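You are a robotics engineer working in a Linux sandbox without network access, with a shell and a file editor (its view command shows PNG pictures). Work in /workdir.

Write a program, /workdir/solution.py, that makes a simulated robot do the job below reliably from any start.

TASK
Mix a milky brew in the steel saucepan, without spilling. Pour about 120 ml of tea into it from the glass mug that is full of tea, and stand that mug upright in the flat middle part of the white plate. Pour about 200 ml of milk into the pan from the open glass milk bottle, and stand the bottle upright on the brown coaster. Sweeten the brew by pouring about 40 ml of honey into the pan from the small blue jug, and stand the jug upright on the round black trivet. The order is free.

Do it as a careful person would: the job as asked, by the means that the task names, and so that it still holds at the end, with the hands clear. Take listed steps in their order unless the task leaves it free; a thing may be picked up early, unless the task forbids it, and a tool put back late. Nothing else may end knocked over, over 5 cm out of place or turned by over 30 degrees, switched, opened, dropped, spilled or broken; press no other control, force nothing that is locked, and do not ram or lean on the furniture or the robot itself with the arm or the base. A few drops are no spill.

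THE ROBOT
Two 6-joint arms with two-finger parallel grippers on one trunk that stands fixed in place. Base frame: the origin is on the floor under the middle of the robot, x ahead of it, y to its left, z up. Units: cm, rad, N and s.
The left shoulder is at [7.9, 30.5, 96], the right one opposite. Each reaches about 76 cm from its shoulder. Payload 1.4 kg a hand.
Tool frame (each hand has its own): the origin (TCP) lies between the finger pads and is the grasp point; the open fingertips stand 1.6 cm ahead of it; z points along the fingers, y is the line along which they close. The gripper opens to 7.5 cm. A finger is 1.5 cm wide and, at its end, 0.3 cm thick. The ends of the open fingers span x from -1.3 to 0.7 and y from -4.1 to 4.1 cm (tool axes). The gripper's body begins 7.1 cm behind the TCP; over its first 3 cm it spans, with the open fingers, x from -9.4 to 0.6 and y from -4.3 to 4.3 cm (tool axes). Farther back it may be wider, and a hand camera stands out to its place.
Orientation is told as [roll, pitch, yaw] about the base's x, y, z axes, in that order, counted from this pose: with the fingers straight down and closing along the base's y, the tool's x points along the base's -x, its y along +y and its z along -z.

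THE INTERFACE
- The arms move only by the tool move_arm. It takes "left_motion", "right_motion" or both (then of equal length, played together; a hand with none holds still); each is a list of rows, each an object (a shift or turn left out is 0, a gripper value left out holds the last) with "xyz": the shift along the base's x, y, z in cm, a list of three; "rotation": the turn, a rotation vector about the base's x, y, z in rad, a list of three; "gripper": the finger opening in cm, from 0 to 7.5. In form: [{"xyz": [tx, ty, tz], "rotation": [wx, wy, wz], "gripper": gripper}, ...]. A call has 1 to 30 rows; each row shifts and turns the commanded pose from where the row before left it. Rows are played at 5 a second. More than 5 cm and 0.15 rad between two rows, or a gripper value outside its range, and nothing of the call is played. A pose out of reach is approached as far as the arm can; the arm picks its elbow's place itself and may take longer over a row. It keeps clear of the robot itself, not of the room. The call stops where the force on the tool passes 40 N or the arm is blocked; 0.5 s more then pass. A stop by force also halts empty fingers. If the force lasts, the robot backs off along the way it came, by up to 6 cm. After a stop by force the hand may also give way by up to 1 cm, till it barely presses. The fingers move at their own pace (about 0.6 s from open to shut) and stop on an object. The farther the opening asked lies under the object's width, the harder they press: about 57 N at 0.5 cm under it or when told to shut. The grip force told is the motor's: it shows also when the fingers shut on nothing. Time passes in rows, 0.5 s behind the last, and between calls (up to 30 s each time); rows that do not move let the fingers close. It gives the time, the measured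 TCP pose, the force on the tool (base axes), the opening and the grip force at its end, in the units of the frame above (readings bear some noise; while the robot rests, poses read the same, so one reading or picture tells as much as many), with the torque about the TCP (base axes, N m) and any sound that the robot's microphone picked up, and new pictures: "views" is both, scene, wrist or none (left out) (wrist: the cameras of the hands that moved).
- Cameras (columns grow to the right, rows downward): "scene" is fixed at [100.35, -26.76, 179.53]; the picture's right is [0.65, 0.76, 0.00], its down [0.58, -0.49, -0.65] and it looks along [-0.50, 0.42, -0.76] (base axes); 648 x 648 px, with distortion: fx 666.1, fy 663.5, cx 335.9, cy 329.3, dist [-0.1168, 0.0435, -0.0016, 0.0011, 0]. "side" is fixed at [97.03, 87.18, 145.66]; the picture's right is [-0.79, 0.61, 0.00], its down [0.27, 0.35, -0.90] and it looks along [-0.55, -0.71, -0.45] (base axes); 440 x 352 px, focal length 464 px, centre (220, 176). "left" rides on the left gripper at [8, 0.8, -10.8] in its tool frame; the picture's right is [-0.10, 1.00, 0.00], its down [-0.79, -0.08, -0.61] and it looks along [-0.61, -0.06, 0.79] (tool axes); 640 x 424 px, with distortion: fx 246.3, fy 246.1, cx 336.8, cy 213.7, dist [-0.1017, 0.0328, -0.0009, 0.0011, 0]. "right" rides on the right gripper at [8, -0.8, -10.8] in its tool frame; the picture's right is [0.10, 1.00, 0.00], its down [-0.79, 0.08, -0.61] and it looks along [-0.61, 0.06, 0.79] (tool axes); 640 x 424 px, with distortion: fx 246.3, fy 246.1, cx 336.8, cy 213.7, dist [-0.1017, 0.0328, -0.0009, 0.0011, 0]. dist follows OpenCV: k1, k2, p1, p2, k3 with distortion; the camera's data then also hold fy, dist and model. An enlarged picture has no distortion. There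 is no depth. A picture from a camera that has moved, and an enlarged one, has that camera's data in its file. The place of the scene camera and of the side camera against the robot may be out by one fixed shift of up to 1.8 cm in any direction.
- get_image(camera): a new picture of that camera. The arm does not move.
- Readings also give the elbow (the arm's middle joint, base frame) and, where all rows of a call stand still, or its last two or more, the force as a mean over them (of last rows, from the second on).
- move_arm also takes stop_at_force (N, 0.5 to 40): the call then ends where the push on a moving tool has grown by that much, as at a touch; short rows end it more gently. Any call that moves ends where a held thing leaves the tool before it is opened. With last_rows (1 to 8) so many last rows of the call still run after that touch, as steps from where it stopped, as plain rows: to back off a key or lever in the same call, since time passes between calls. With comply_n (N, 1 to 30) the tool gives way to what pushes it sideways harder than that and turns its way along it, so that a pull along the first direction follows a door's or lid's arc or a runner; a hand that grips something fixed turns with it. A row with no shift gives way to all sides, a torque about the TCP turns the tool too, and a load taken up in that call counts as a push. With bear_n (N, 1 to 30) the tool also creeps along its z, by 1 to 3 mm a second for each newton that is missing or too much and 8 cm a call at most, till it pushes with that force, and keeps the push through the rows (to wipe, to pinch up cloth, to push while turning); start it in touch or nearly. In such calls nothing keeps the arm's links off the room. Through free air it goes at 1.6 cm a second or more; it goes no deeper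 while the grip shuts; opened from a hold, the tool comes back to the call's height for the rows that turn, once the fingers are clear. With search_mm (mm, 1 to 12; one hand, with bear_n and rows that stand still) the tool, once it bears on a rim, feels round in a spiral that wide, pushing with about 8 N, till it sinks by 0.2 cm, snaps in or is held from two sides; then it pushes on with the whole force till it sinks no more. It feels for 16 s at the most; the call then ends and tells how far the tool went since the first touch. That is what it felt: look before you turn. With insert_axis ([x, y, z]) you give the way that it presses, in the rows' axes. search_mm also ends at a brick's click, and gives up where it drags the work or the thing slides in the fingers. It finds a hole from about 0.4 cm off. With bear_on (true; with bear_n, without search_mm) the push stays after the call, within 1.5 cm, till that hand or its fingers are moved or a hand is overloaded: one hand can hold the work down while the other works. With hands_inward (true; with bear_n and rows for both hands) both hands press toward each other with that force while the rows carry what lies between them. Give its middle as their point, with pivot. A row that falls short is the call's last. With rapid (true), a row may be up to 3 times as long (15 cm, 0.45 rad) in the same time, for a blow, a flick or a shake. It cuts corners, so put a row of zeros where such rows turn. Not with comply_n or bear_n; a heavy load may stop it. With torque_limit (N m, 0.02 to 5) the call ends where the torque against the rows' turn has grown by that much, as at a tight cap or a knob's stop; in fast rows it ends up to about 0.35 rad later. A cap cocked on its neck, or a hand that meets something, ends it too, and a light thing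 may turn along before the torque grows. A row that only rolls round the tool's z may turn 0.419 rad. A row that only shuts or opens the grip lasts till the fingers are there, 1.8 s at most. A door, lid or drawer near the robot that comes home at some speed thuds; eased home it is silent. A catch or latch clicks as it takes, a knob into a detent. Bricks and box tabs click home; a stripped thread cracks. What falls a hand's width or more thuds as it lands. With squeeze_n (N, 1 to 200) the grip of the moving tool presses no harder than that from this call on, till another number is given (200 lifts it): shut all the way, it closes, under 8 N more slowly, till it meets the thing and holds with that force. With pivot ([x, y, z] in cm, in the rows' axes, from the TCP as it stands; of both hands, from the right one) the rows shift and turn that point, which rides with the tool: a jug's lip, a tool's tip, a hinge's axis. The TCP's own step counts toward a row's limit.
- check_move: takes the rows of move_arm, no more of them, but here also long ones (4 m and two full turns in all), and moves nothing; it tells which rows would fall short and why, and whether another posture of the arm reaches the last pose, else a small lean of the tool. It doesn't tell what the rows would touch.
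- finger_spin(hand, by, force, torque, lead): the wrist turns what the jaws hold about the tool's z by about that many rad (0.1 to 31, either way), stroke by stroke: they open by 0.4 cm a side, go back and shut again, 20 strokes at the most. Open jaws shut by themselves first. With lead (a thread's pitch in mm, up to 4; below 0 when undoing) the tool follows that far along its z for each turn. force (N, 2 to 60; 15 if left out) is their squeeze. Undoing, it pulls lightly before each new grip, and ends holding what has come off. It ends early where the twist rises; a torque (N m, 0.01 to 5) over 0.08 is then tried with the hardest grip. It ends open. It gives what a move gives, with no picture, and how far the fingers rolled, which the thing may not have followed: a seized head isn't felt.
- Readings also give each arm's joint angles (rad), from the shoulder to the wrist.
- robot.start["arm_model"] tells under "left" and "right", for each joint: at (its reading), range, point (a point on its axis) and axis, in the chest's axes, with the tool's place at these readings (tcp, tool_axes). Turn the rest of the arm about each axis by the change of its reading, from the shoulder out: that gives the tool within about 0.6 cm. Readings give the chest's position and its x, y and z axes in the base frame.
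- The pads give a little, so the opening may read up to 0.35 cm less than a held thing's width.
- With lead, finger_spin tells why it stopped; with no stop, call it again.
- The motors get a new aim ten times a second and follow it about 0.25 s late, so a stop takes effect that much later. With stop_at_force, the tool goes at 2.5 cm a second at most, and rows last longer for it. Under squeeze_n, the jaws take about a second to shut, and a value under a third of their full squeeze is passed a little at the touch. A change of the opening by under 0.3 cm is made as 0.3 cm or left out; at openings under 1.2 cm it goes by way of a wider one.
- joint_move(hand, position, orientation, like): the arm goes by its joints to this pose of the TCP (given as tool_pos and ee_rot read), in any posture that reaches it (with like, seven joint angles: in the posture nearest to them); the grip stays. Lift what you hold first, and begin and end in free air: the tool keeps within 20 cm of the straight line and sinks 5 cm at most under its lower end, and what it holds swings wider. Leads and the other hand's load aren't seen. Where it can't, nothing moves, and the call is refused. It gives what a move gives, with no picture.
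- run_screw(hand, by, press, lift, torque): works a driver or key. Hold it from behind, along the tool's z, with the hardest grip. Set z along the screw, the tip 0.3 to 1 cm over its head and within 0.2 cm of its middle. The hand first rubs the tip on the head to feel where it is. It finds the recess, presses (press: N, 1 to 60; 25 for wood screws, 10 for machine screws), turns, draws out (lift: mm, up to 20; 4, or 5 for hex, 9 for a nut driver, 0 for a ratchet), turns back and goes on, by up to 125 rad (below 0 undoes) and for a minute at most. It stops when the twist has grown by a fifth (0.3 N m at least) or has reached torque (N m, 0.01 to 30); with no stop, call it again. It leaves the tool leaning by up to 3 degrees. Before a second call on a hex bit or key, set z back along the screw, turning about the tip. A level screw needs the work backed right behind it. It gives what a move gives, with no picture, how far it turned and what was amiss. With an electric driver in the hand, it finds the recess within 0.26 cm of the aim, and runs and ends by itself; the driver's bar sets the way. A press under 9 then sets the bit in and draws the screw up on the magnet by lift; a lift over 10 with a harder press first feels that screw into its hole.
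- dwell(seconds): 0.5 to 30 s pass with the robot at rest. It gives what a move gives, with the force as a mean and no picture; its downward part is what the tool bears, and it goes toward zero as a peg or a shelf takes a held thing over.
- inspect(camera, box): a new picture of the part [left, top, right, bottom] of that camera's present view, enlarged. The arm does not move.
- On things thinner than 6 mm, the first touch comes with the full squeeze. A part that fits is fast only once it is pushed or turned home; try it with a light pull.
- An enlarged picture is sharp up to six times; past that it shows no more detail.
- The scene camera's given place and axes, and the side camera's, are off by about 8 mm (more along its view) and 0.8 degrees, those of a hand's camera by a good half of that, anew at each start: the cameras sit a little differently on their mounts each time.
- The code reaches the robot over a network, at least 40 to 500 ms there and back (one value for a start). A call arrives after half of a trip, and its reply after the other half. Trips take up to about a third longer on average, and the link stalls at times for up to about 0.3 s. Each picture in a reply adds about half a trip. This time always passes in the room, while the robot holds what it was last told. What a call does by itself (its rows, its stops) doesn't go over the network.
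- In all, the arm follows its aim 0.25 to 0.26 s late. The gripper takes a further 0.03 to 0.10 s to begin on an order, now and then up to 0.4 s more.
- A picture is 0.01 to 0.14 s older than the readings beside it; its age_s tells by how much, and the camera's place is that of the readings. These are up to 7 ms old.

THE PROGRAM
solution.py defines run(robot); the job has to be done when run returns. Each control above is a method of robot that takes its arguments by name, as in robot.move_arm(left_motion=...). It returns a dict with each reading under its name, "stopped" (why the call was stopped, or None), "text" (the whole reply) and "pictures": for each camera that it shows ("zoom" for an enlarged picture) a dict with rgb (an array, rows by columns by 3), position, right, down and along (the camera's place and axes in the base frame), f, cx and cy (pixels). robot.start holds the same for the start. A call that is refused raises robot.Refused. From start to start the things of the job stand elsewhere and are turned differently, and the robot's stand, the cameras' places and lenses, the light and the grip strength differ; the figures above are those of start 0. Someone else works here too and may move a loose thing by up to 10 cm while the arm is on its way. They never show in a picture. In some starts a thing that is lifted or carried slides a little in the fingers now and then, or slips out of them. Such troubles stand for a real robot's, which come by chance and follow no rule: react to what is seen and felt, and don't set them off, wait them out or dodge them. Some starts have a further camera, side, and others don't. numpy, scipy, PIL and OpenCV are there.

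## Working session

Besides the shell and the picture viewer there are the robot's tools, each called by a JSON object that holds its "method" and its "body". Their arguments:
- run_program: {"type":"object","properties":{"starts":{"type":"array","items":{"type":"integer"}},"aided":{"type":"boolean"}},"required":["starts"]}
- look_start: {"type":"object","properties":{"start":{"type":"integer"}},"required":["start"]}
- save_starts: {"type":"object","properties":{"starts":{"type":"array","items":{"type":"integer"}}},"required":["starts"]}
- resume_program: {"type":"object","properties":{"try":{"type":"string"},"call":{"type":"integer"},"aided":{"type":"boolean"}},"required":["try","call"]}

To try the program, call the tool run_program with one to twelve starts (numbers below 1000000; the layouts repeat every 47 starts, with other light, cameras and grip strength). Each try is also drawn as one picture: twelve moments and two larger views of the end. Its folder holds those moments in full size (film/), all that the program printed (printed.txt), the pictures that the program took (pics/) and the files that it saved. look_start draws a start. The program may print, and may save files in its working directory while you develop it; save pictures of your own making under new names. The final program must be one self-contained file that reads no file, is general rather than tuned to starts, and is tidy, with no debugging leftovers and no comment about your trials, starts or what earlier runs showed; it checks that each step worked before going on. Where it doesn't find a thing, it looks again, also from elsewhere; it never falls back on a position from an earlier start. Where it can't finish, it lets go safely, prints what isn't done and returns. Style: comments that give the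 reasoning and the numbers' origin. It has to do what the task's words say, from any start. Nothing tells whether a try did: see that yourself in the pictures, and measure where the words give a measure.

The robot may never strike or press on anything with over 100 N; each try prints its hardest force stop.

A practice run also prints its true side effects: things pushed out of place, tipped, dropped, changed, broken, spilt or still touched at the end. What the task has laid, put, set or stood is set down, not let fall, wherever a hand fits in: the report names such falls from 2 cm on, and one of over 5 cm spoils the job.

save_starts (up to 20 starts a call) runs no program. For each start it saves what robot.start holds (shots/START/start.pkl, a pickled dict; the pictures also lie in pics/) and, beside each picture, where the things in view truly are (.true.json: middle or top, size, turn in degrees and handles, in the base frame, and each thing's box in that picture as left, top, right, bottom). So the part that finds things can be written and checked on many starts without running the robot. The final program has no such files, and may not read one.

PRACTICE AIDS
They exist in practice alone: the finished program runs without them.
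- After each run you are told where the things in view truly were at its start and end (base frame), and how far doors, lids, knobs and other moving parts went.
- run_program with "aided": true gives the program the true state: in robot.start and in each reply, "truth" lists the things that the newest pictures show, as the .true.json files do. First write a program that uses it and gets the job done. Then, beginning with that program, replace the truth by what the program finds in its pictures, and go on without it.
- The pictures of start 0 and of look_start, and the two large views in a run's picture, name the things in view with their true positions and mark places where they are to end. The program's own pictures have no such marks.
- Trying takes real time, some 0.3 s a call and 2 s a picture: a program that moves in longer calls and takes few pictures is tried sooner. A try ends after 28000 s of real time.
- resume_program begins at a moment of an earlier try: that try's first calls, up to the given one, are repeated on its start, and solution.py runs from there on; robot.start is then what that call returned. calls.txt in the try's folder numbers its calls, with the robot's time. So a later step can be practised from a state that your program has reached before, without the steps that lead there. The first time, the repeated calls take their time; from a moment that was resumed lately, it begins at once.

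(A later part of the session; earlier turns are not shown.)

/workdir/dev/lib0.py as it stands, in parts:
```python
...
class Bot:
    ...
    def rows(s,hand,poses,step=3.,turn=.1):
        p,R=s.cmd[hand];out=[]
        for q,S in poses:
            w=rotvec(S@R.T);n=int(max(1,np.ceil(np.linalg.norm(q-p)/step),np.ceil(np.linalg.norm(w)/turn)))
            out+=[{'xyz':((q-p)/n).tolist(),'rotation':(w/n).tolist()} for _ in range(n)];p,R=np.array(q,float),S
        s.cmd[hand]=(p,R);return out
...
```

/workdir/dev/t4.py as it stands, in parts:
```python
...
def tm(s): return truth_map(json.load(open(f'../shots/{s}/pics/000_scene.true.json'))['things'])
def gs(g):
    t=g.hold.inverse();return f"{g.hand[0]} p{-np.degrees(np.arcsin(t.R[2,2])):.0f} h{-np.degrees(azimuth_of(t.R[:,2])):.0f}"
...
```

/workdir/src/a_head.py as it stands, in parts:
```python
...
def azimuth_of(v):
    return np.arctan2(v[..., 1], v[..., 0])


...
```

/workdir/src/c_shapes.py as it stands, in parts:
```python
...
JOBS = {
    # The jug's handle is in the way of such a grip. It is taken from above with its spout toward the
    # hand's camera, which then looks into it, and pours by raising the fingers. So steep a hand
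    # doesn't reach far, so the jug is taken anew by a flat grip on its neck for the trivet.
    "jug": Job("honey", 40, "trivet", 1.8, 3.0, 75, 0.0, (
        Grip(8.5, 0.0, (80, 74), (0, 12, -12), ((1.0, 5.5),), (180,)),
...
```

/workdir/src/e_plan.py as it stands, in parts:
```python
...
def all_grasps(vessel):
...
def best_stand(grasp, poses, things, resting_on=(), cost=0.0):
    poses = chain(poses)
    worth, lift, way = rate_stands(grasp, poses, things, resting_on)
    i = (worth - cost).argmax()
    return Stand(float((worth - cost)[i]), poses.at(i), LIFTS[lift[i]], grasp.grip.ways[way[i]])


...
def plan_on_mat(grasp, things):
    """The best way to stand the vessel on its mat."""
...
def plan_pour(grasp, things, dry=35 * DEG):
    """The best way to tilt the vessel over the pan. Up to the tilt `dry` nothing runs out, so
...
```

```bash
cd /workdir; cat src/e_plan.py src/f_robot.py
```

```text
# ---------------------------------------------------------------- planning

AMPLE = 3.0   # clearances are followed up to this, cm
ENOUGH = 2.2  # more than this makes a plan no better: the map is good to 0.7 cm, the hand to 0.5
AZIMUTHS = np.arange(-170, 181, 10) * DEG


def things_gap(things, points, radii):
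    """Least distance of each set of balls (..., n, 3) from the things."""
    gap = np.full(points.shape[:-2], AMPLE)
    for name, pose in things.items():
        gap = np.minimum(gap, (SHAPES[name].gap((points - pose.p) @ pose.R) - radii).min(-1))
    return gap


def without(things, *names):
    return {name: pose for name, pose in things.items() if name not in names}


class Mover:
    """One hand, with or without a vessel in it; `hold` is the vessel's pose in the tool frame."""

    def __init__(self, hand, vessel=None, hold=None, opening=OPEN):
        self.hand, self.vessel, self.hold = hand, vessel, hold
        self.balls = hand_balls(hand, opening)
        self.load = None if vessel is None else SHAPES[vessel].balls()

    def clearance(self, tools, things, resting_on=None):
        """For each way (the last axis of the stack `tools`): its least room to the arm's limits,
        the worktop and the things. If the way ends with the load standing, `resting_on` lists what
        it may touch besides the worktop, and it may come ever nearer to its neighbours."""
        tools = tools.full()
        room, arm = posture(self.hand, tools)
        room = np.minimum(room.min(-1), AMPLE)
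        live = room > 0
        tools, arm = tools.at(live), arm[live]
        points = tools.carry(self.balls[:, :3])
        gaps = [things_gap(things, arm, ARM_BALL), things_gap(things, points, self.balls[:, 3]),
                1.5 * (points[..., 2] - self.balls[:, 3] - COUNTER).min(-1)]
        if self.vessel:
            points = (tools @ self.hold).carry(self.load[:, :3])
            gap = things_gap(without(things, *resting_on or ()), points, self.load[:, 3])
            if resting_on is None:
                gaps += [gap, points[..., 2].min(-1) - COUNTER]
            else:
                gaps.append(gap + np.linspace(0, 1.5, gap.shape[-1]))
        room = np.array(room)
        room[live] = np.minimum(room[live], np.minimum.reduce(gaps).min(-1))
        return room

    def tool_for(self, vessel_pose):
        return vessel_pose @ self.hold.inverse()

    def route(self, start, end, things):
        """The way from `start` to `end` that keeps clear best: direct, or lifted and drawn in."""
        ends = min(self.clearance(chain(start, end), things), 2.5)
        best, best_room = None, -np.inf
        for rise, draw in [(0, 0), (4, 0), (8, 0), (8, 6), (13, 0), (13, 6), (13, 14), (19, 6), (19, 14), (25, 14)]:
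            level = min(start.p[2], end.p[2]) + rise
            stops = [start]
            for pose in (start, end):
                inward = unit((shoulder(self.hand) - pose.p) * [1, 1, 0])
                inward *= np.clip(np.linalg.norm(pose.p - shoulder(self.hand)) - 50, 0, draw)
                stops.append(pose.shifted(max(level - pose.p[2], 0) * UP + inward))
            stops = stops + [end] if rise else [start, end]
            legs = [sweep(self.hand, a, b, 8 + int(np.linalg.norm(b.p - a.p) / 2)) for a, b in zip(stops, stops[1:])]
            room = self.clearance(chain(*legs), things)
            if room > best_room:
                best, best_room = legs, room
            if room > ends - 0.2:
                break
        return best, best_room


def slides(tools, offsets, count=4):
    """Straight ways that end at `tools` and begin `offsets` (back, up) from them."""
    tools = tools.full()
    shift = -heading(azimuth_of(tools.R[..., 2])) * offsets[0] + UP * offsets[1]
    return Pose(tools.p[..., None, :] + shift[..., None, :] * np.linspace(1, 0, count)[:, None],
                tools.R[..., None, :, :])


def strain(hand, tools):
    """How far the fingers point away from the arm's own direction (rad); ties go to the least."""
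    return np.abs(wrap(azimuth_of(tools.R[..., 2]) - azimuth_of(tools.p - shoulder(hand))))


class Grasp(NamedTuple):
    hand: str
    vessel: str
    grip: Grip
    hold: Pose  # the vessel's pose in the tool frame

    def mover(self):
        return Mover(self.hand, self.vessel, self.hold, 2 * SHAPES[self.vessel].radius(self.grip.height))

    def snugness(self):
        """Clearance between the vessel's handle and the hand, on the way in and when shut."""
        tool, gaps = self.hold.inverse(), []
        for mover, way in [(Mover(self.hand), slides(tool, self.grip.ways[0], 8)), (self.mover(), tool)]:
            gaps.append((SHAPES[self.vessel].handle_gap(way.carry(mover.balls[:, :3])) - mover.balls[:, 3]).min())
        return min(gaps)


def all_grasps(vessel):
    grasps = []
    for hand, grip in itertools.product(SIDE, JOBS[vessel].grips):
        for pitch, handle in itertools.product(grip.pitches, grip.handles):
            tool = Pose(np.array([-grip.short, 0, grip.height]), tool_axes(0, pitch * DEG))
            grasps.append(Grasp(hand, vessel, grip, tool.inverse() @ upright(np.zeros(3), handle * DEG)))
    return [grasp for grasp in grasps if grasp.snugness() > 0.3]


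LIFTS = ((0.0, 4.0), (4.0, 3.5))  # (back, up) to where a vessel is lifted, and from where it is set down


class Stand(NamedTuple):
    """Taking a vessel from a place, or putting it there."""
    worth: float  # mainly the least clearance, cm
    pose: Pose
    lift: tuple
    way: tuple


def rate_stands(grasp, poses, things, resting_on=()):
    """The worth of the grasp at each of the vessel's poses, with the best lift and way there."""
    mover, rest = grasp.mover(), without(things, grasp.vessel)
    tools = mover.tool_for(poses)
    lifts = np.minimum([mover.clearance(slides(tools, lift), rest, resting_on) for lift in LIFTS], ENOUGH)
    ways = np.minimum([Mover(grasp.hand).clearance(slides(tools, way), rest) for way in grasp.grip.ways], ENOUGH)
    return np.minimum(lifts.max(0), ways.max(0)) - 0.2 * strain(grasp.hand, tools), lifts.argmax(0), ways.argmax(0)


def best_stand(grasp, poses, things, resting_on=(), cost=0.0):
    poses = chain(poses)
    worth, lift, way = rate_stands(grasp, poses, things, resting_on)
    i = (worth - cost).argmax()
    return Stand(float((worth - cost)[i]), poses.at(i), LIFTS[lift[i]], grasp.grip.ways[way[i]])


def all_ways_round(places):
    """A vessel at each of the places, turned every way."""
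    return chain(upright(places[:, None], AZIMUTHS))


def plan_on_mat(grasp, things):
    """The best way to stand the vessel on its mat."""
    job = JOBS[grasp.vessel]
    middle = things[job.mat].p + job.seat * UP
    offsets = np.vstack([np.zeros((1, 3))] + [circle(0, job.leeway * k, 8) for k in (0.5, 1) if job.leeway])
    poses = all_ways_round(middle + offsets)
    return best_stand(grasp, poses, things, [job.mat], 0.15 * np.linalg.norm(poses.p - middle, axis=1))


class Pour(NamedTuple):
    """Tilting a vessel over the pan."""
    worth: float
    lip: np.ndarray    # the point of its rim that the liquid leaves by, in its own frame
    toward: float      # azimuth of the stream
    tilts: np.ndarray
    places: np.ndarray  # of the lip at those tilts

    def vessel_at(self, tilt):
        toward, index = np.asarray(self.toward), np.interp(tilt, self.tilts, np.arange(len(self.tilts)))
        R = turn(np.cross(UP, heading(toward)), tilt) @ turn(UP, toward - azimuth_of(self.lip))
        shares = np.maximum(1 - np.abs(np.asarray(index)[..., None] - np.arange(len(self.tilts))), 0)
        return Pose(shares @ self.places - R @ self.lip, R)


def lip_heights(shape, lip, tilts):
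    """The lowest heights of the lip at which the vessel stays 2.2 cm above the pan's rim."""
    pan, toward = SHAPES["pan"], unit(lip * [1, 1, 0])
    points = (shape.balls()[:, :3] - lip) @ np.swapaxes(turn(np.cross(UP, toward), tilts), -1, -2)
    over_pan = np.hypot(points[..., 0], points[..., 1]) < pan.width + 5
    return pan.height + 2.2 + np.where(over_pan, -points[..., 2], 0.5).max(-1).clip(0.5)


def plan_pour(grasp, things, dry=35 * DEG):
    """The best way to tilt the vessel over the pan. Up to the tilt `dry` nothing runs out, so
    till then the lip may still be on its way there."""
    shape, job, mover = SHAPES[grasp.vessel], JOBS[grasp.vessel], grasp.mover()
    pan, rest, toward = things["pan"].p, without(things, grasp.vessel), AZIMUTHS[:, None]
    inward = unit((shoulder(grasp.hand) - pan) * [1, 1, 0])
    starts = [(0, 0)] + ([(15, 0), (15, 8), (15, 16)] if shape.spout else [])  # first tilt, and how far drawn in
    best = Pour(-np.inf, *[None] * 4)
    for side, (first, drawn), nearer, higher in itertools.product(grasp.grip.pours, starts, (0, 2, 3.5), (0, 2.5)):
        lip = shape.lip(np.pi if shape.spout else azimuth_of(grasp.hold.R[2]) + side * DEG)
        tilts = np.r_[np.linspace(first * DEG, dry, 4)[:-1], np.linspace(dry, job.steepest * DEG, 6)]
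        places = pan + (lip_heights(shape, lip, tilts) + higher)[:, None] * UP - job.throw * heading(toward)
        places = places + (nearer + drawn * np.interp(tilts, tilts[[0, 3]], [1, 0]))[:, None] * inward
        tools = mover.tool_for(Pour(0, lip, toward, tilts, places).vessel_at(tilts))
        worth = np.minimum(mover.clearance(tools, rest), ENOUGH) - 0.2 * strain(grasp.hand, tools.at((slice(None), 0)))
        worth -= 0.008 * abs(abs(side) % 180 - abs(grasp.grip.pours[0]) % 180) + 0.12 * nearer + 0.1 * higher + 0.01 * (first + drawn)
        i = worth.argmax()
        if worth[i] > best.worth:
            best = Pour(float(worth[i]), lip, AZIMUTHS[i], tilts, places[i])
    return best


class Errand(NamedTuple):
    """What to do with one grasp: pour or not, and where to put the vessel (None: on its mat)."""
    worth: float
    grasp: Grasp
    pours: bool
    rest_at: Pose = None


REGRASP = 0.5  # what another grasp costs, in cm of clearance


def plan_errand(vessel, things, to_pour, spots, bonus=lambda grasp: 0.0):
    """The first errand of the best chain of up to three that gets the vessel poured and on its mat.
    Between them it may rest at `spots`. A chain is worth as much as its tightest step."""
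    grasps, mat = all_grasps(vessel), [JOBS[vessel].mat]
    takes = np.array([best_stand(grasp, things[vessel], things, mat).worth + bonus(grasp) for grasp in grasps])
    if SHAPES[vessel].handle is None:  # then all grasps of one hand and pitch are alike once it is lifted
        count = len(JOBS[vessel].grips[0].handles)
        keep = takes.reshape(-1, count).argmax(1) + np.arange(0, len(takes), count)
        grasps, takes = [grasps[i] for i in keep], takes[keep]
    ends = np.array([plan_on_mat(grasp, things).worth for grasp in grasps])
    pours = np.array([plan_pour(grasp, things).worth if to_pour else np.inf for grasp in grasps])
    direct = np.minimum.reduce([takes, pours, ends]) + 0.02 * takes
    best = Errand(direct.max(), grasps[direct.argmax()], to_pour)
    if best.worth > ENOUGH - 2 * REGRASP:
        return best

    rests = all_ways_round(spots)
    stands = np.array([rate_stands(grasp, rests, things)[0] for grasp in grasps])
    stands -= 0.005 * np.linalg.norm(rests.p - things[vessel].p, axis=1)

    def onward(limits):
        """For each rest, the worth of going on from there by a grasp that is worth `limits` after."""
        return np.minimum(stands, limits[:, None]).max(0) - REGRASP

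    poured = onward(ends)
    poured = np.maximum(poured, onward(np.minimum(stands, poured).max(1)))
    unpoured = onward(np.minimum(pours, np.maximum(ends, np.minimum(stands, poured).max(1))))
    for pouring, firsts, later in [(to_pour, np.minimum(takes, pours), poured), (False, takes, unpoured)]:
        worth = np.minimum(np.minimum(firsts[:, None], stands) - REGRASP, later) + 0.02 * (firsts[:, None] + stands + later)
        i, j = np.unravel_index(worth.argmax(), worth.shape)
        if worth[i, j] > best.worth:
            best = Errand(worth[i, j], grasps[i], pouring, rests.at(j))
    return best


# ---------------------------------------------------------------- driving the arms

LEVER = 17.0  # a turn of the hand counts as the way of a point this far from its axis, cm


def gap_between(a, b):
    """The shift and the turn (a rotation vector) that lead from pose `a` to pose `b`."""
    return b.p - a.p, turn_vector(b.R @ np.swapaxes(a.R, -1, -2))


class Arm:
    """One arm. Its soft joints leave the hand short of the command, so the command is led
    beyond the aim by what the readings show to be missing."""

    def __init__(self, robot, hand):
        self.robot, self.hand = robot, hand
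        self.read(robot.start)
        self.aim = self.command = self.pose
        self.vessel = self.hold = None

    def read(self, reply):
        axes = Rotation.from_euler("xyz", reply[f"{self.hand}_ee_rot"]).as_matrix() @ np.diag([-1.0, 1.0, -1.0])
        self.pose = Pose(np.array(reply[f"{self.hand}_tool_pos"], float), axes)
        self.opening = reply[f"{self.hand}_grip_width"]
        self.force = np.array(reply[f"{self.hand}_contact_force"], float)

    def mover(self):
        return Mover(self.hand, self.vessel, self.hold, self.opening)

    def load(self):
        """The held vessel's pose."""
        return self.pose @ self.hold

    def play(self, rows, **options):
        """Plays rows. Gives why they were stopped, if they were."""
        reply = self.robot.move_arm(**{f"{self.hand}_motion": rows}, **options)
        self.read(reply)
        if reply["stopped"]:
            self.aim = self.command = self.pose
        return reply["stopped"]

    def drive(self, commands, pace, **options):
        """Takes the command along a path at up to `pace` cm a row, easing in and out of each call."""
        path = chain(self.command, commands)
        shifts, turns = gap_between(path.at(slice(-1)), path.at(slice(1, None)))
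        steps = np.maximum(np.linalg.norm(shifts, axis=1), LEVER * np.linalg.norm(turns, axis=1)) + 1e-6
        run = np.r_[0, np.cumsum(steps)]
        axes_at = Slerp(run, Rotation.from_matrix(path.R))
        stops = np.linspace(0, run[-1], int(run[-1] / (26 * pace)) + 2)
        for begin, end in zip(stops, stops[1:]):
            count = int((end - begin) / pace) + 4
            speeds = np.minimum(np.minimum(np.arange(count), np.arange(count)[::-1]) + 0.5, 3)
            at = np.minimum(begin + (end - begin) * np.r_[0, np.cumsum(speeds)] / speeds.sum(), run[-1])
            poses = Pose(np.stack([np.interp(at, run, column) for column in path.p.T], -1), axes_at(at).as_matrix())
            rows = [{"xyz": shift.tolist(), "rotation": twist.tolist()}
                    for shift, twist in zip(*gap_between(poses.at(slice(-1)), poses.at(slice(1, None))))]
            self.command = poses.at(-1)
            stopped = self.play(rows, **options)
            if stopped:
                return stopped
        return None

    def follow(self, path, pace=2.4, keep_lead=False, **options):
        """Moves the hand along a path of poses. Friction's share of the lead only holds for the
        last direction, so unless told otherwise, only the part that makes up for sag is kept."""
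        path = chain(path)
        shift, twist = gap_between(self.aim, self.command)
        if not keep_lead:
            shift, twist = UP * np.clip(shift[2], 0, 1.5), 0 * twist
        self.aim = path.at(-1)
        return self.drive(Pose(path.p + shift, turn(twist) @ path.R), pace, **options)

    def go(self, path, pace=2.4, keep_lead=False):
        """The same, for a way that must be free."""
        stopped = self.follow(path, pace, keep_lead)
        if stopped:
            raise Trouble(f"the {self.hand} arm was stopped: {stopped}")

    def settle(self, within=0.2, tries=4):
        """Leads the command on until the hand reads its aim."""
        for _ in range(tries):
            shift, twist = gap_between(self.pose, self.aim)
            lead = np.linalg.norm(self.command.p + shift - self.aim.p)
            if max(np.linalg.norm(shift), LEVER * np.linalg.norm(twist) / 1.5) < within or lead > 3.0:
                return
            stopped = self.drive(Pose(self.command.p + 0.8 * shift, turn(0.8 * twist) @ self.command.R), 1.0)
            if stopped:
                raise Trouble(f"the {self.hand} arm was stopped: {stopped}")

    def grip(self, opening, **options):
        self.play([{"gripper": float(opening)}, {}, {}, {}], **options)


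# ---------------------------------------------------------------- looking

def thing_screens(name, pose):
    """Balls that hide what the thing hides."""
    balls = SHAPES[name].balls()
    return placed(balls + [0, 0, 0, 1.0] * (balls[:, 3:] == 0), pose)


class Eyes:
    """Takes pictures, with the cameras' errors mended and what hides things marked."""

    def __init__(self, robot, arms, things):
        self.robot, self.arms, self.things = robot, arms, things
        self.first = dict(robot.start["pictures"])
        self.fixed = [name for name in ("scene", "side") if name in self.first]
        self.mends = {name: upright(np.zeros(3)) for name in self.first}  # a hand's is in its tool frame
        self.whites = {name: worktop_tone(View(self.first[name])) for name in self.fixed}
        self.first_tools = {hand: arm.pose for hand, arm in arms.items()}

    def _view(self, camera, picture, about, moved=None):
        mend = self.mends[camera]
        if camera in self.arms:
            tool = self.arms[camera].pose
            mend = tool @ mend @ (moved or tool).inverse()
        view = View(picture, mend)
        view.white = self.whites.get(camera, view.white)
        screens = [arm_screens(hand, arm.pose, arm.opening) for hand, arm in self.arms.items()]
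        solid = dict(self.things, **{arm.vessel: arm.load() for arm in self.arms.values() if arm.vessel})
        screens += [thing_screens(name, pose) for name, pose in solid.items() if name != about and not SHAPES[name].flat]
        screens = np.vstack(screens)
        # A camera can't be hidden by its own housing and stalk.
        view.screens = screens[np.linalg.norm(screens[:, :3] - view.eye, axis=1) > screens[:, 3] + 2.5]
        return view

    def expected(self, camera, about=None):
        """The camera as it stands now, without taking a picture: to tell what it would see."""
        return self._view(camera, self.first[camera], about, self.first_tools.get(camera))

    def wide(self, camera, about=None):
        """A new picture. The thing `about` isn't counted as hiding anything."""
        return self._view(camera, self.robot.get_image(camera=camera)["pictures"][camera], about)

    def close(self, camera, name, pose, margin):
        """An enlarged picture of the thing at that pose, with `margin` cm round it."""
        view = self.expected(camera)
        points = pose.carry(SHAPES[name].balls()[:, :3])
        points = (points + margin * np.vstack([np.eye(3), -np.eye(3)])[:, None]).reshape(-1, 3)
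        reply = self.robot.inspect(camera=camera, box=view.box_round(points))
        return self._view(camera, reply["pictures"]["zoom"], name)
```

```bash
cd /workdir; cat dev/spy.py dev/p2.py dev/show.py dev/t4.py dev/build.sh dev/t8.py dev/t7.py dev/t6.py dev/t5.py
```

```text
# ---- development wrapper
import pickle, sys, traceback
np.set_printoptions(precision=2, suppress=True, linewidth=220)
exec('''NAMES={'glass mug':'mug','steel saucepan':'pan','glass milk bottle':'bottle','milk jug':'jug','white plate':'plate','coaster':'coaster','trivet':'trivet'}''')
def truth_map(truth):
    T={}
    for t in truth or []:
        n=NAMES.get(t['name'])
        if not n or n in T: continue
        c=np.array(t.get('centre',t.get('top')),float);y=np.radians(t['yaw'])
        c=c-heading(y)*{'mug':1.2,'pan':9.2,'jug':1.85}.get(n,0);c[2]=t['foot_top_z'][0] if 'foot_top_z' in t else 90
        T[n]=upright(c,y)
    return T
LOG=[];OUT=[sys.stdout];VIEWS=[]
def say(*a): print(*a,file=OUT[0]);print(*a)
def jpg(rgb): return cv2.imencode('.jpg',rgb,[cv2.IMWRITE_JPEG_QUALITY,96,cv2.IMWRITE_JPEG_SAMPLING_FACTOR,cv2.IMWRITE_JPEG_SAMPLING_FACTOR_444])[1]
def keep(tag,view,name=None,pose=None,**more):
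    "log a view with a fitted pose"
    if not hasattr(view,'_jpg'): view._jpg=jpg(view.rgb)
    VIEWS.append(dict(tag=tag,call=len(LOG),jpg=view._jpg,cam=tuple(view.camera),focal=view.focal,centre=view.centre,dist=view.dist,white=view.white,
        screens=view.screens.astype(np.float32),name=name,pose=None if pose is None else tuple(pose),**more))
    return len(VIEWS)-1
class Spy:
    def __init__(s,robot): s._r=robot;s.start=robot.start;s.Refused=robot.Refused;s.truth=truth_map(robot.start.get('truth'));s.raw=robot.start.get('truth')
    def __getattr__(s,k):
        f=getattr(s._r,k)
        def g(**kw):
            r=f(**kw);s.last=r;LOG.append((k,kw,{a:b for a,b in r.items() if a!='pictures'}))
            if r.get('truth'): s.truth.update(truth_map(r['truth']));s.raw=r['truth']
            if k=='move_arm':
                h='left' if 'left_motion' in kw else 'right'
                print(f"   #{len(LOG)} t={r['time_s']} {h} n={len(kw[h+'_motion'])}",np.array(r[h+'_tool_pos']),'F',np.array(r[h+'_contact_force']),'w',r[h+'_grip_width'],r[h+'_grasp_force'],r['stopped'] or '',
                      *[f'{a}: {b}' for a,b in r.items() if not a.startswith(('left_','right_','chest')) and a not in('pictures','text','time_s','stopped','truth') and 'allow a turn' not in a])
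            return r
        return g
_run=globals().get('run')
def run(robot):
    OUT[0]=sys.stdout;sys.stdout=open('out.txt','w')
    try: (globals().get('main') or _run)(Spy(robot))
    except Exception: traceback.print_exc(file=sys.stdout);traceback.print_exc(file=OUT[0],limit=-3)
    pickle.dump((LOG,VIEWS),open('log.pkl','wb'));sys.stdout.close();sys.stdout=OUT[0]
def park_swing(hand, eye):
    pts=grid(np.arange(34,80,4.),np.arange(-60,70,4.),[COUNTER+3]);sw=np.array([0,30,60,90,120])*DEG
    hid=[(sight_gap(eye,pts,arm_screens(hand,hanging(hand,s),OPEN))<2).mean() for s in sw]
    print(hand,'hidden',np.array(hid));return sw[np.argmin(hid)]
def main(robot):
    things={};arms={h:Arm(robot,h) for h in SIDE};E=Eyes(robot,arms,things)
    for h,a in arms.items():
        out=hanging(h,SIDE[h]*azimuth_of(a.pose.p-shoulder(h))).p
        a.go(chain(Pose(np.r_[out[:2],a.pose.p[2]],a.pose.R),Pose(out,a.pose.R)))
        a.go(sweep(h,a.aim,hanging(h,park_swing(h,E.expected('scene').eye))))
    v=E.wide('scene');keep('survey',v,truth={k:tuple(p) for k,p in robot.truth.items()})
    for n in SHAPES:
        z=E.close('scene',n,robot.truth[n],3.5);keep('true',z,n,robot.truth[n])
    for h,a in arms.items():
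        a.go(sweep(h,a.aim,lookout(h)));a.settle()
        v=E.wide(h);v.screens=v.screens[:0];m,sh=mount_error(v,a.pose);E.mends[h]=m;print(h,'mount',m.p,sh)
        v=E.wide(h);E.whites[h]=v.white=worktop_tone(v);keep('lookout '+h,v)
        keep('mug '+h,E.close(h,'mug',robot.truth['mug'],4),'mug',robot.truth['mug'])
from sol import *
import pickle,sys,glob
np.set_printoptions(precision=2,suppress=True,linewidth=200)
def last(s): return sorted(glob.glob(f'/workdir/runs/*_start{s}'))[-1] if str(s).isdigit() else glob.glob(f'/workdir/runs/{s}*')[0]
def logs(s): return pickle.load(open(last(s)+'/log.pkl','rb'))
def view(d):
    c=Pose(*d['cam']);v=View(dict(rgb=cv2.imdecode(d['jpg'],1),position=c.p,right=c.R[:,0],down=c.R[:,1],along=c.R[:,2],f=d['focal'][0],fy=d['focal'][1],cx=d['centre'][0]+.5,cy=d['centre'][1]+.5,dist=d['dist']))
    v.white=d['white'];v.screens=d['screens'].astype(float);return v
def dots(im,v,P,col,r=1.2):
    for u in v.project(P):
        if np.abs(u).max()<3000: cv2.circle(im,(int(u[0]*16),int(u[1]*16)),int(r*16),col,-1,cv2.LINE_AA,4)
def drawn(v,items=(),marks=None):
    im=v.rgb[:,:,::-1].copy()
    for n,p in items:
        P,_=seen_outline(v,SHAPES[n],p);ok=v.sees(P);dots(im,v,P[ok],(0,255,0));dots(im,v,P[~ok],(0,0,255),.8)
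    if marks is not None: dots(im,v,np.array(marks),(255,255,0),1)
    return im[::-1,::-1].copy() if v.camera.R[2,1]>0.05 else im
def sheet(items,cols=4,w=480,out='/workdir/viz/m.png'):
    from mont import montage
    montage([(t,im[:,:,::-1]) for t,im in items],out,cols,w)
def pic(d,over=True): return drawn(view(d),[(d['name'],Pose(*d['pose']))] if over and d['pose'] is not None else [],d.get('marks') if over else None)
if __name__=='__main__':
    items=[]
    for s in sys.argv[1].split(','):
        L,V=logs(s);sel=sys.argv[2] if len(sys.argv)>2 else ''
        if sel=='?': print([(i,d['tag'],d['name']) for i,d in enumerate(V)]);continue
        idx=eval(sel) if sel[:1] in '[r' and sel[:2]!='re' and sel[:2]!='ri' and sel else [i for i,d in enumerate(V) if __import__('re').search(sel,f"{d['tag']} {d['name']}")]
        items+=[(f"{s}/{i} {V[i]['tag']}",pic(V[i],len(sys.argv)<6)) for i in idx if i<len(V)]
    if items: sheet(items[:40],*[int(a) for a in sys.argv[3:5]])
from sol import *
import json,sys,time
exec(open('truthmap.py').read())
np.set_printoptions(precision=1,suppress=True,linewidth=200)
def tm(s): return truth_map(json.load(open(f'../shots/{s}/pics/000_scene.true.json'))['things'])
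def gs(g):
    t=g.hold.inverse();return f"{g.hand[0]} p{-np.degrees(np.arcsin(t.R[2,2])):.0f} h{-np.degrees(azimuth_of(t.R[:,2])):.0f}"
if __name__=='__main__':
  for s in eval(sys.argv[1]):
    T=tm(s);out=f'{s:2d}';t0=time.time()
    for v in sys.argv[2].split(','):
        todo=True;spots=T[v].p+grid([0],span(24,8),[0])
        for k in range(4):
            e=plan_errand(v,T,todo,spots);st=best_stand(e.grasp,T[v],T)
            out+=f' | {v[0]} {e.worth:.1f} {gs(e.grasp)} t{st.worth:.1f}'
            if e.pours: P=plan_pour(e.grasp,T);out+=f' P{P.worth:.1f}';todo=False
            if e.rest_at is None: m=plan_on_mat(e.grasp,T);T[v]=m.pose;out+=f' M{m.worth:.1f}';break
            T[v]=e.rest_at
    print(out,f'{time.time()-t0:.0f}s',flush=True)
#!/bin/bash
cd /workdir/src; cat [a-g]_*.py > ../dev/sol.py; cat ../dev/sol.py "${@/#/../dev/}" > ../solution.py
from show import *
import time
items=[]
for s in [0,5,19,29,4]:
    L,V=logs(s);T={k:Pose(*p) for k,p in V[0]['truth'].items()};M={};o='';H={}
    for d in V[1:8]:
        v=view(d);n=d['name'];S=SHAPES[n];t0=time.time();p,sc=locate(v,S,T[n],4,.012);M[n]=stood(v,S,p,90)
        o+=f" | {n} {sc:.2f} dz {p.p[2]-90:.1f}"
        if S.handle is not None: H[n]=[handle_scores(v,S,upright(p.p,azimuth_of(T[n].R[:,0])),all_round(S))]
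        if n=='pan': items.append((f'{n} {sc:.2f}',drawn(v,[(n,p)])))
    print(s,o)
    for d,dz in (V[8],V[9]),(V[10],V[11]):
        v=view(d);F={}
        for n in SHAPES:
            v.screens=np.vstack([view(d).screens]+[thing_screens(k,M[k]) for k in M if k!=n and not SHAPES[k].flat])
            p,sc=locate(v,SHAPES[n],M[n],6,.05);F[n]=p,sc
        G={n:F[n][0] for n in F if F[n][1]>.7};R,sh=resect(v,G,M)
        res=[np.degrees(np.linalg.norm(R@unit(middle_of(SHAPES[n],G[n])-v.eye)-unit(middle_of(SHAPES[n],M[n])-v.eye-sh))) for n in G]
        print('   ',d['tag'],np.array([F[n][1] for n in F]),'rot',np.degrees(turn_vector(R)).round(1),'shift',sh,'true',np.mean([M[n].p-T[n].p for n in M],0),'res',np.round(res,1))
        if s in(0,5):items.append((d['tag'],drawn(v,[(n,F[n][0]) for n in F])))
        for n in H:
            w=view(dz) if n=='mug' else view(d);w.camera=Pose(w.eye+sh,R@w.camera.R);w.eye=w.camera.p;S=SHAPES[n]
            w.screens=np.vstack([thing_screens(k,M[k]) for k in M if k!=n and not SHAPES[k].flat])
            p,sc=locate(w,S,M[n],1.,.015);H[n].append(handle_scores(w,S,upright(p.p,azimuth_of(T[n].R[:,0])),all_round(S))*(sc>.6))
    for n in H:
        a=np.degrees(wrap(all_round(SHAPES[n])));t=sum(H[n]);far=np.abs(a)>(25 if n!='pan' else 6)
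        print('      ',n,[(int(a[h.argmax()]),round(float(h.max()),2)) for h in H[n]],'sum',round(a[t.argmax()],1),round(t.max(),2),round(t[far].max(),2))
sheet(items,3,640)
from t6 import *
np.set_printoptions(precision=2)
R={n:[] for n in SHAPES};t0=time.time()
for s in eval(sys.argv[1]):
    v,T,F=tfit(s);v.white=worktop_tone(v);sh={n:None for n in T}
    for n in SHAPES:
        c=search_worktop(v,n)
        e=[np.linalg.norm(v.project(p.p)-v.project(F[n][0].p))/v.scale(p.p) for _,p in c]
        good=[sc for (sc,p),x in zip(c,e) if x<1.5];bad=[sc for (sc,p),x in zip(c,e) if x>3]
        dy=np.degrees(wrap(azimuth_of(c[0][1].R[:,0])-azimuth_of(T[n].R[:,0]))) if SHAPES[n].handle is not None else 0
        R[n].append((max(good,default=0),max(bad,default=0),abs(dy),np.linalg.norm((c[0][1].p-T[n].p)[:2])))
        if e[0]>1.5 or abs(dy)>10: print(s,n,'wrong',np.round(e,1),np.round([x[0] for x in c],2),round(dy))
for n in R:
    a=np.array(R[n]);print(n,'good',np.percentile(a[:,0],[0,10,50]),'bad',np.percentile(a[:,1],[50,90,100]),'yaw',np.percentile(a[:,2],[50,90]),'err',np.percentile(a[:,3],[50,90]))
print(time.time()-t0)
from t4 import *
from common import load
def boxes(s,cam='scene'):
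    B={}
    for t in json.load(open(f'../shots/{s}/pics/000_{cam}.true.json'))['things']:
        n=NAMES.get(t['name'])
        if n and 'box' in t and n not in B:B[n]=t['box']
    return B
def tfit(s,cam='scene'):
    "poses as seen by the camera, from truth + common shift"
    d=load(s);v=View(d['pictures'][cam]);T=tm(s)
    P=[seen_outline(v,SHAPES[n],T[n]) for n in T];sh=grid(span(3.5,.2),span(3.5,.2),[0])@v.camera.R.T
    sc=sum(match(v,*p,sh,.3) for p in P);b=sh[sc.argmax()];out={}
    for n,p in zip(T,P):
        sh2=b+grid(span(.8,.2),span(.8,.2),[0])@v.camera.R.T
        out[n]=fit(v,SHAPES[n],T[n].shifted(sh2[match(v,*p,sh2,.2).argmax()]),[.5,.5,.5,.01,.01,.03],.4)
    return v,T,out
PATCH=dict(mug=np.vstack([circle(z,1.8,6) for z in(2,4,6)]),jug=np.vstack([circle(z,2.2,6) for z in(1.5,3,5)]),bottle=np.vstack([circle(z,1.5,6) for z in(9.3,10)]),
  pan=circle(5,5,12),plate=np.vstack([circle(1,r,8) for r in(3,7.5)]),coaster=np.vstack([circle(.6,r,6) for r in(1.5,3.5)]),trivet=np.vstack([circle(1.7,r,11) for r in(3,6.5)]))
if __name__=='__main__':
  np.set_printoptions(precision=2)
  R={n:[] for n in PATCH};W=[];ims=[]
  for s in range(60):
    v,T,F=tfit(s)
    g=grid(np.arange(42,80,2.),np.arange(-40,50,2.),[90]);g=g[v.sees(g)]
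    v.white=np.median(sample(v.tone(1),v.project(g)),0);W.append(v.white)
    for n in F:
        if F[n][1]>.45: R[n].append(np.r_[np.median(v.colour(F[n][0].carry(PATCH[n])),0),F[n][1]])
    if s<24: ims.append((str(s),v.rgb))
  W=np.array(W);print('white',W.mean(0),(W@np.array([[1 / 3, 1, -0.5], [1 / 3, 0, 1], [1 / 3, -1, -0.5]])).std(0))
  for n in R:
    a=np.array(R[n]);print(n,len(a),*[np.percentile(a[:,i],[0,10,50,90,100]) for i in range(4)])
  from mont import montage;montage(ims,'../viz/m.png',6,320)
from t4 import *
import glob
def allthings(s):
    T={}
    for p in glob.glob(f'../shots/{s}/pics/000_*.true.json'):
        for t in json.load(open(p))['things']: T[(t['name'],tuple(np.round(t.get('centre',t.get('top')))))]=t
    return list(T.values())
def drawmap(s,k=3):
    T=tm(s);im=np.full((85*k,150*k,3),255,np.uint8)
    px=lambda p:(int((75-p[1])*k),int((88-p[0])*k))
    for t in allthings(s):
        if t['name'] in NAMES and np.linalg.norm(T[NAMES[t['name']]].p[:2]-np.array(t.get('centre',t.get('top')))[:2])<12: continue
        c=np.array(t.get('centre',t.get('top')));sz=t.get('size',t.get('sides',[1,1]));y=np.radians(t.get('yaw',0))
        q=[c+heading(y)*a*sz[0]/2+heading(y+np.pi/2)*b*sz[1]/2 for a,b in[(1,1),(1,-1),(-1,-1),(-1,1)]]
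        cv2.polylines(im,[np.array([px(x) for x in q])],True,(0,0,255) if len(sz)>2 and sz[2]>4 else (190,190,190),1)
    for n,P in T.items():
        S=SHAPES[n];col=dict(mug=(0,100,180),jug=(255,0,0),bottle=(0,160,0),pan=(0,0,0),plate=(0,100,180),trivet=(255,0,0),coaster=(0,160,0))[n]
        cv2.circle(im,px(P.p),int(S.width*k),col,-1 if n in JOBS else 1)
        if S.handle is not None: cv2.line(im,px(P.p+P.R[:,0]*S.width),px(P.p+P.R[:,0]*(S.handle[:,0].max()+.4)),col,3)
    for h in SIDE: cv2.circle(im,px(shoulder(h)),5,(0,0,0),-1);cv2.circle(im,px(shoulder(h)),int(70*k),(200,200,200),1)
    cv2.putText(im,str(s),(3,18),0,.6,(0,0,0),2);cv2.rectangle(im,(0,0),im.shape[1::-1],(0,0,0),1)
    return im
if __name__=='__main__':
    L=[drawmap(s) for s in eval(sys.argv[1])]
    while len(L)%4:L.append(L[0]*0)
    cv2.imwrite('../viz/m.png',np.vstack([np.hstack(L[i:i+4]) for i in range(0,len(L),4)]))
```

```bash
cd /workdir/dev; ./build.sh spy.py p2.py; export OMP_NUM_THREADS=1 OPENBLAS_NUM_THREADS=1; python3 t5.py "range(16)"
```

```text
(no output)
```

View /workdir/viz/m.png

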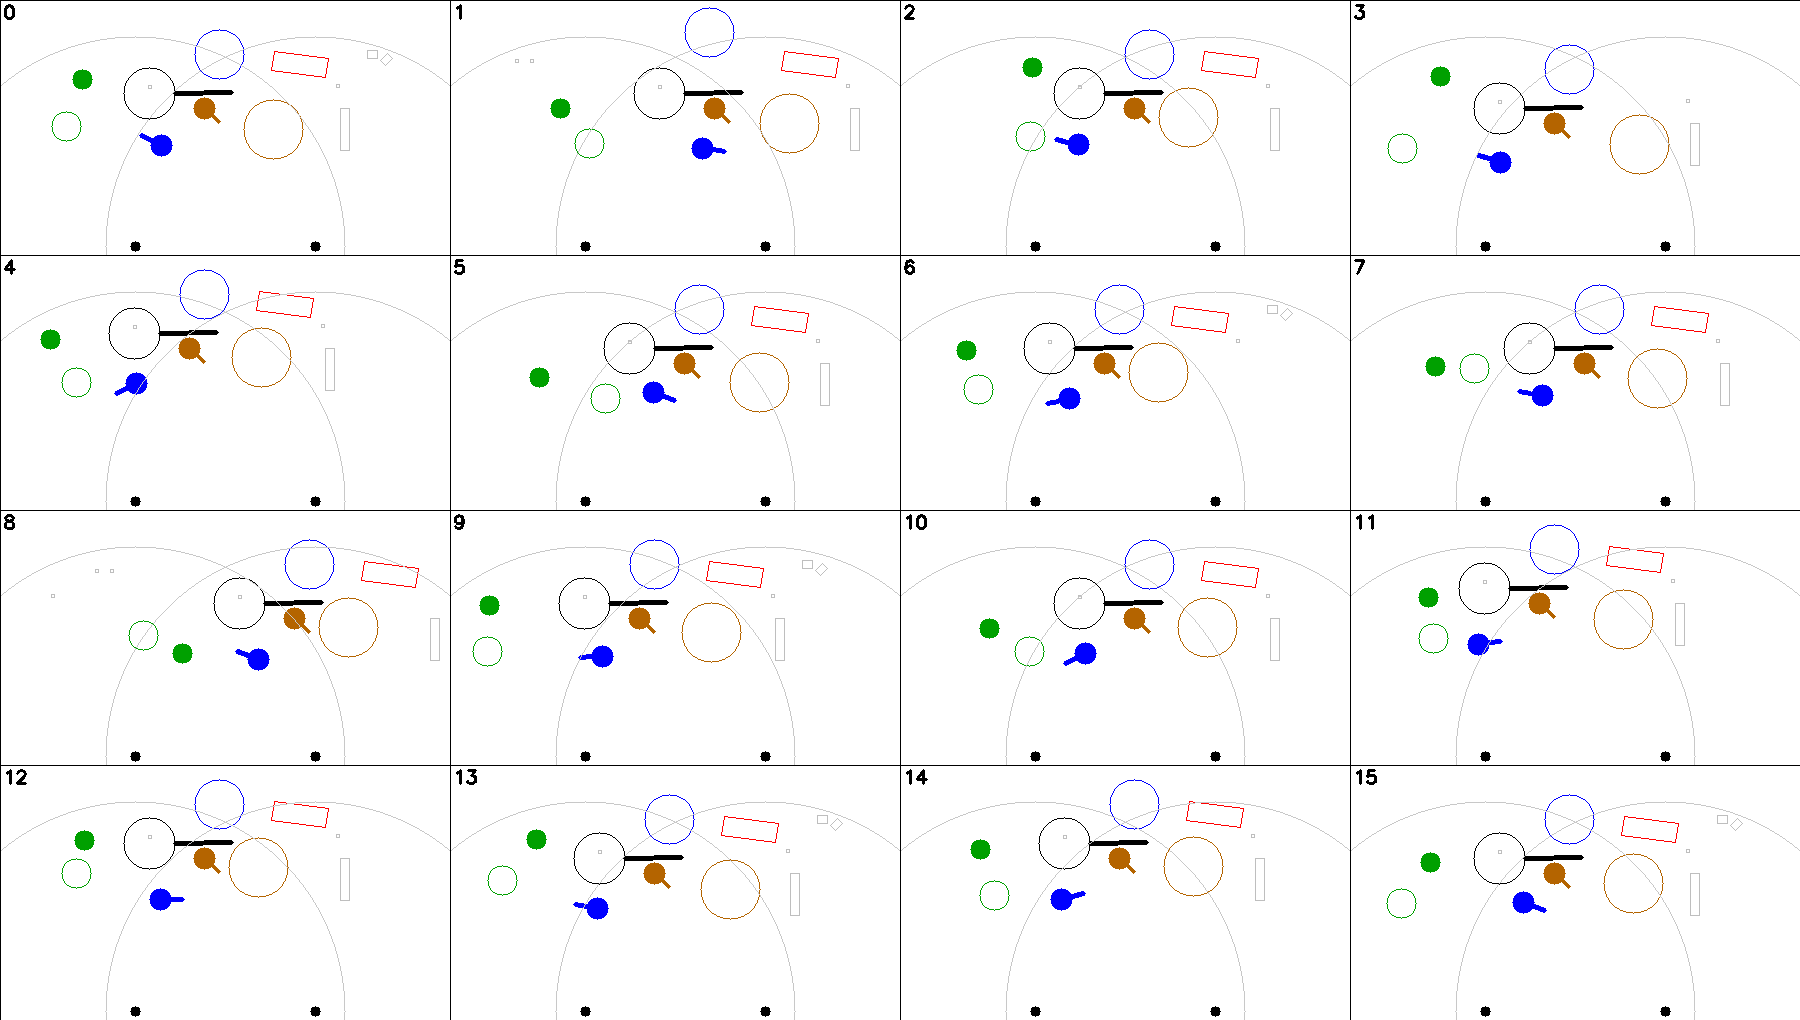

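View /workdir/start0/pics/000_scene.png

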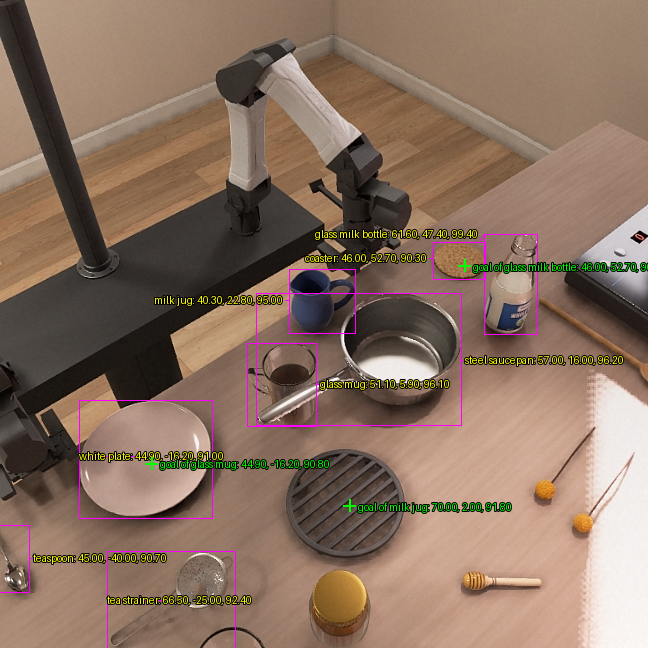

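```bash
cd /workdir/dev; export OMP_NUM_THREADS=1 OPENBLAS_NUM_THREADS=1; cat > t9.py <<'E'
from t4 import *
v=sys.argv[2]
for s in eval(sys.argv[1]):
    T=tm(s);t0=time.time();print(s,T[v].p,np.degrees(azimuth_of(T[v].R[:,0])).round())
    G=all_grasps(v);rows=[]
    for g in G:
        t=best_stand(g,T[v],T,[JOBS[v].mat]).worth
        if t>0.3: rows.append((t,gs(g),plan_pour(g,T).worth,plan_on_mat(g,T).worth))
    for r in sorted(rows,reverse=True)[:14]: print('    %.1f %s P%.1f M%.1f'%r)
    print(len(G),time.time()-t0)
E
python3 t9.py "[0,1,5]" jug; python3 t9.py "[0,5]" mug
```

```text
0 [39.5 21.2 90. ] 63.0
    2.2 r p26 h-0 P-inf M1.1
    2.2 r p18 h-0 P-inf M1.9
    2.1 r p26 h25 P-inf M0.9
    2.1 r p18 h25 P-inf M1.9
    2.1 r p26 h-25 P-inf M0.9
    2.1 r p18 h-25 P-inf M1.9
    2.0 l p70 h30 P-inf M-24.5
    2.0 l p55 h30 P-inf M-15.3
    2.0 l p26 h25 P-inf M-0.1
    2.0 l p18 h25 P-inf M-0.2
    1.3 r p12 h-0 P-inf M2.1
    1.2 r p12 h25 P-inf M2.1
    1.2 r p12 h-25 P-inf M2.1
    1.1 l p12 h25 P-inf M0.7
72 1.101419448852539
1 [38.7 -9.3 90. ] -98.0
    2.1 l p55 h-30 P-inf M-31.7
    2.1 r p70 h-150 P-inf M-29.3
    2.1 r p55 h-150 P-inf M-19.9
    2.1 l p26 h-25 P-inf M-14.1
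    2.1 l p18 h-25 P-inf M-10.3
    2.1 r p26 h-160 P-inf M-1.5
    2.1 r p18 h-160 P-inf M0.5
    2.0 l p26 h-0 P-inf M-14.1
    2.0 l p18 h-0 P-inf M-10.2
    2.0 r p55 h180 P-inf M-19.9
    2.0 r p26 h180 P-inf M-1.5
    2.0 r p18 h180 P-inf M0.5
    1.2 r p70 h180 P-inf M-29.3
    1.2 l p12 h-25 P-inf M-7.8
72 0.4422943592071533
5 [42.  7. 90.] -110.0
    2.2 r p26 h-160 P-inf M1.9
    2.2 r p18 h-160 P-inf M2.1
    2.2 r p55 h-150 P-inf M-12.5
    2.1 r p55 h180 P-inf M-12.5
    2.1 r p26 h180 P-inf M1.9
    2.1 r p18 h180 P-inf M2.1
    2.0 l p55 h-30 P-inf M-21.2
    2.0 l p26 h-25 P-inf M-2.9
    1.9 r p26 h160 P-inf M1.7
    1.5 l p18 h-25 P-inf M-0.5
    1.4 r p18 h160 P-inf M2.1
    1.3 r p12 h-160 P-inf M2.1
    1.2 r p12 h180 P-inf M2.1
    1.0 r p12 h160 P-inf M2.1
72 1.5548789501190186
0 [51.9  6.7 90. ] -135.0
    1.7 r p30 h-170 P-8.3 M2.2
    1.7 r p26 h-170 P-5.9 M2.2
    1.7 r p26 h-160 P-5.9 M2.2
    1.7 r p30 h-160 P-8.3 M2.2
    1.6 l p26 h-160 P2.0 M2.2
    1.6 l p30 h-160 P2.0 M2.2
    1.5 l p30 h-170 P2.0 M2.2
    1.5 l p26 h-170 P2.0 M2.2
    1.1 r p30 h180 P-8.3 M2.2
    0.9 r p26 h180 P-5.9 M2.2
    0.3 r p30 h170 P-8.3 M2.2
40 1.3465182781219482
5 [51.9 -3.3 90. ] -135.0
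    1.7 r p30 h-170 P0.8 M2.2
    1.7 r p26 h-170 P1.0 M2.2
    1.7 r p30 h-160 P0.8 M2.2
    1.7 r p26 h-160 P0.9 M2.2
    1.3 l p26 h-160 P2.0 M1.6
    1.3 r p26 h180 P0.9 M2.2
    1.0 r p30 h180 P0.8 M2.2
    0.5 r p26 h170 P1.0 M2.2
    0.3 r p30 h170 P0.7 M2.2
40 0.6923964023590088
```

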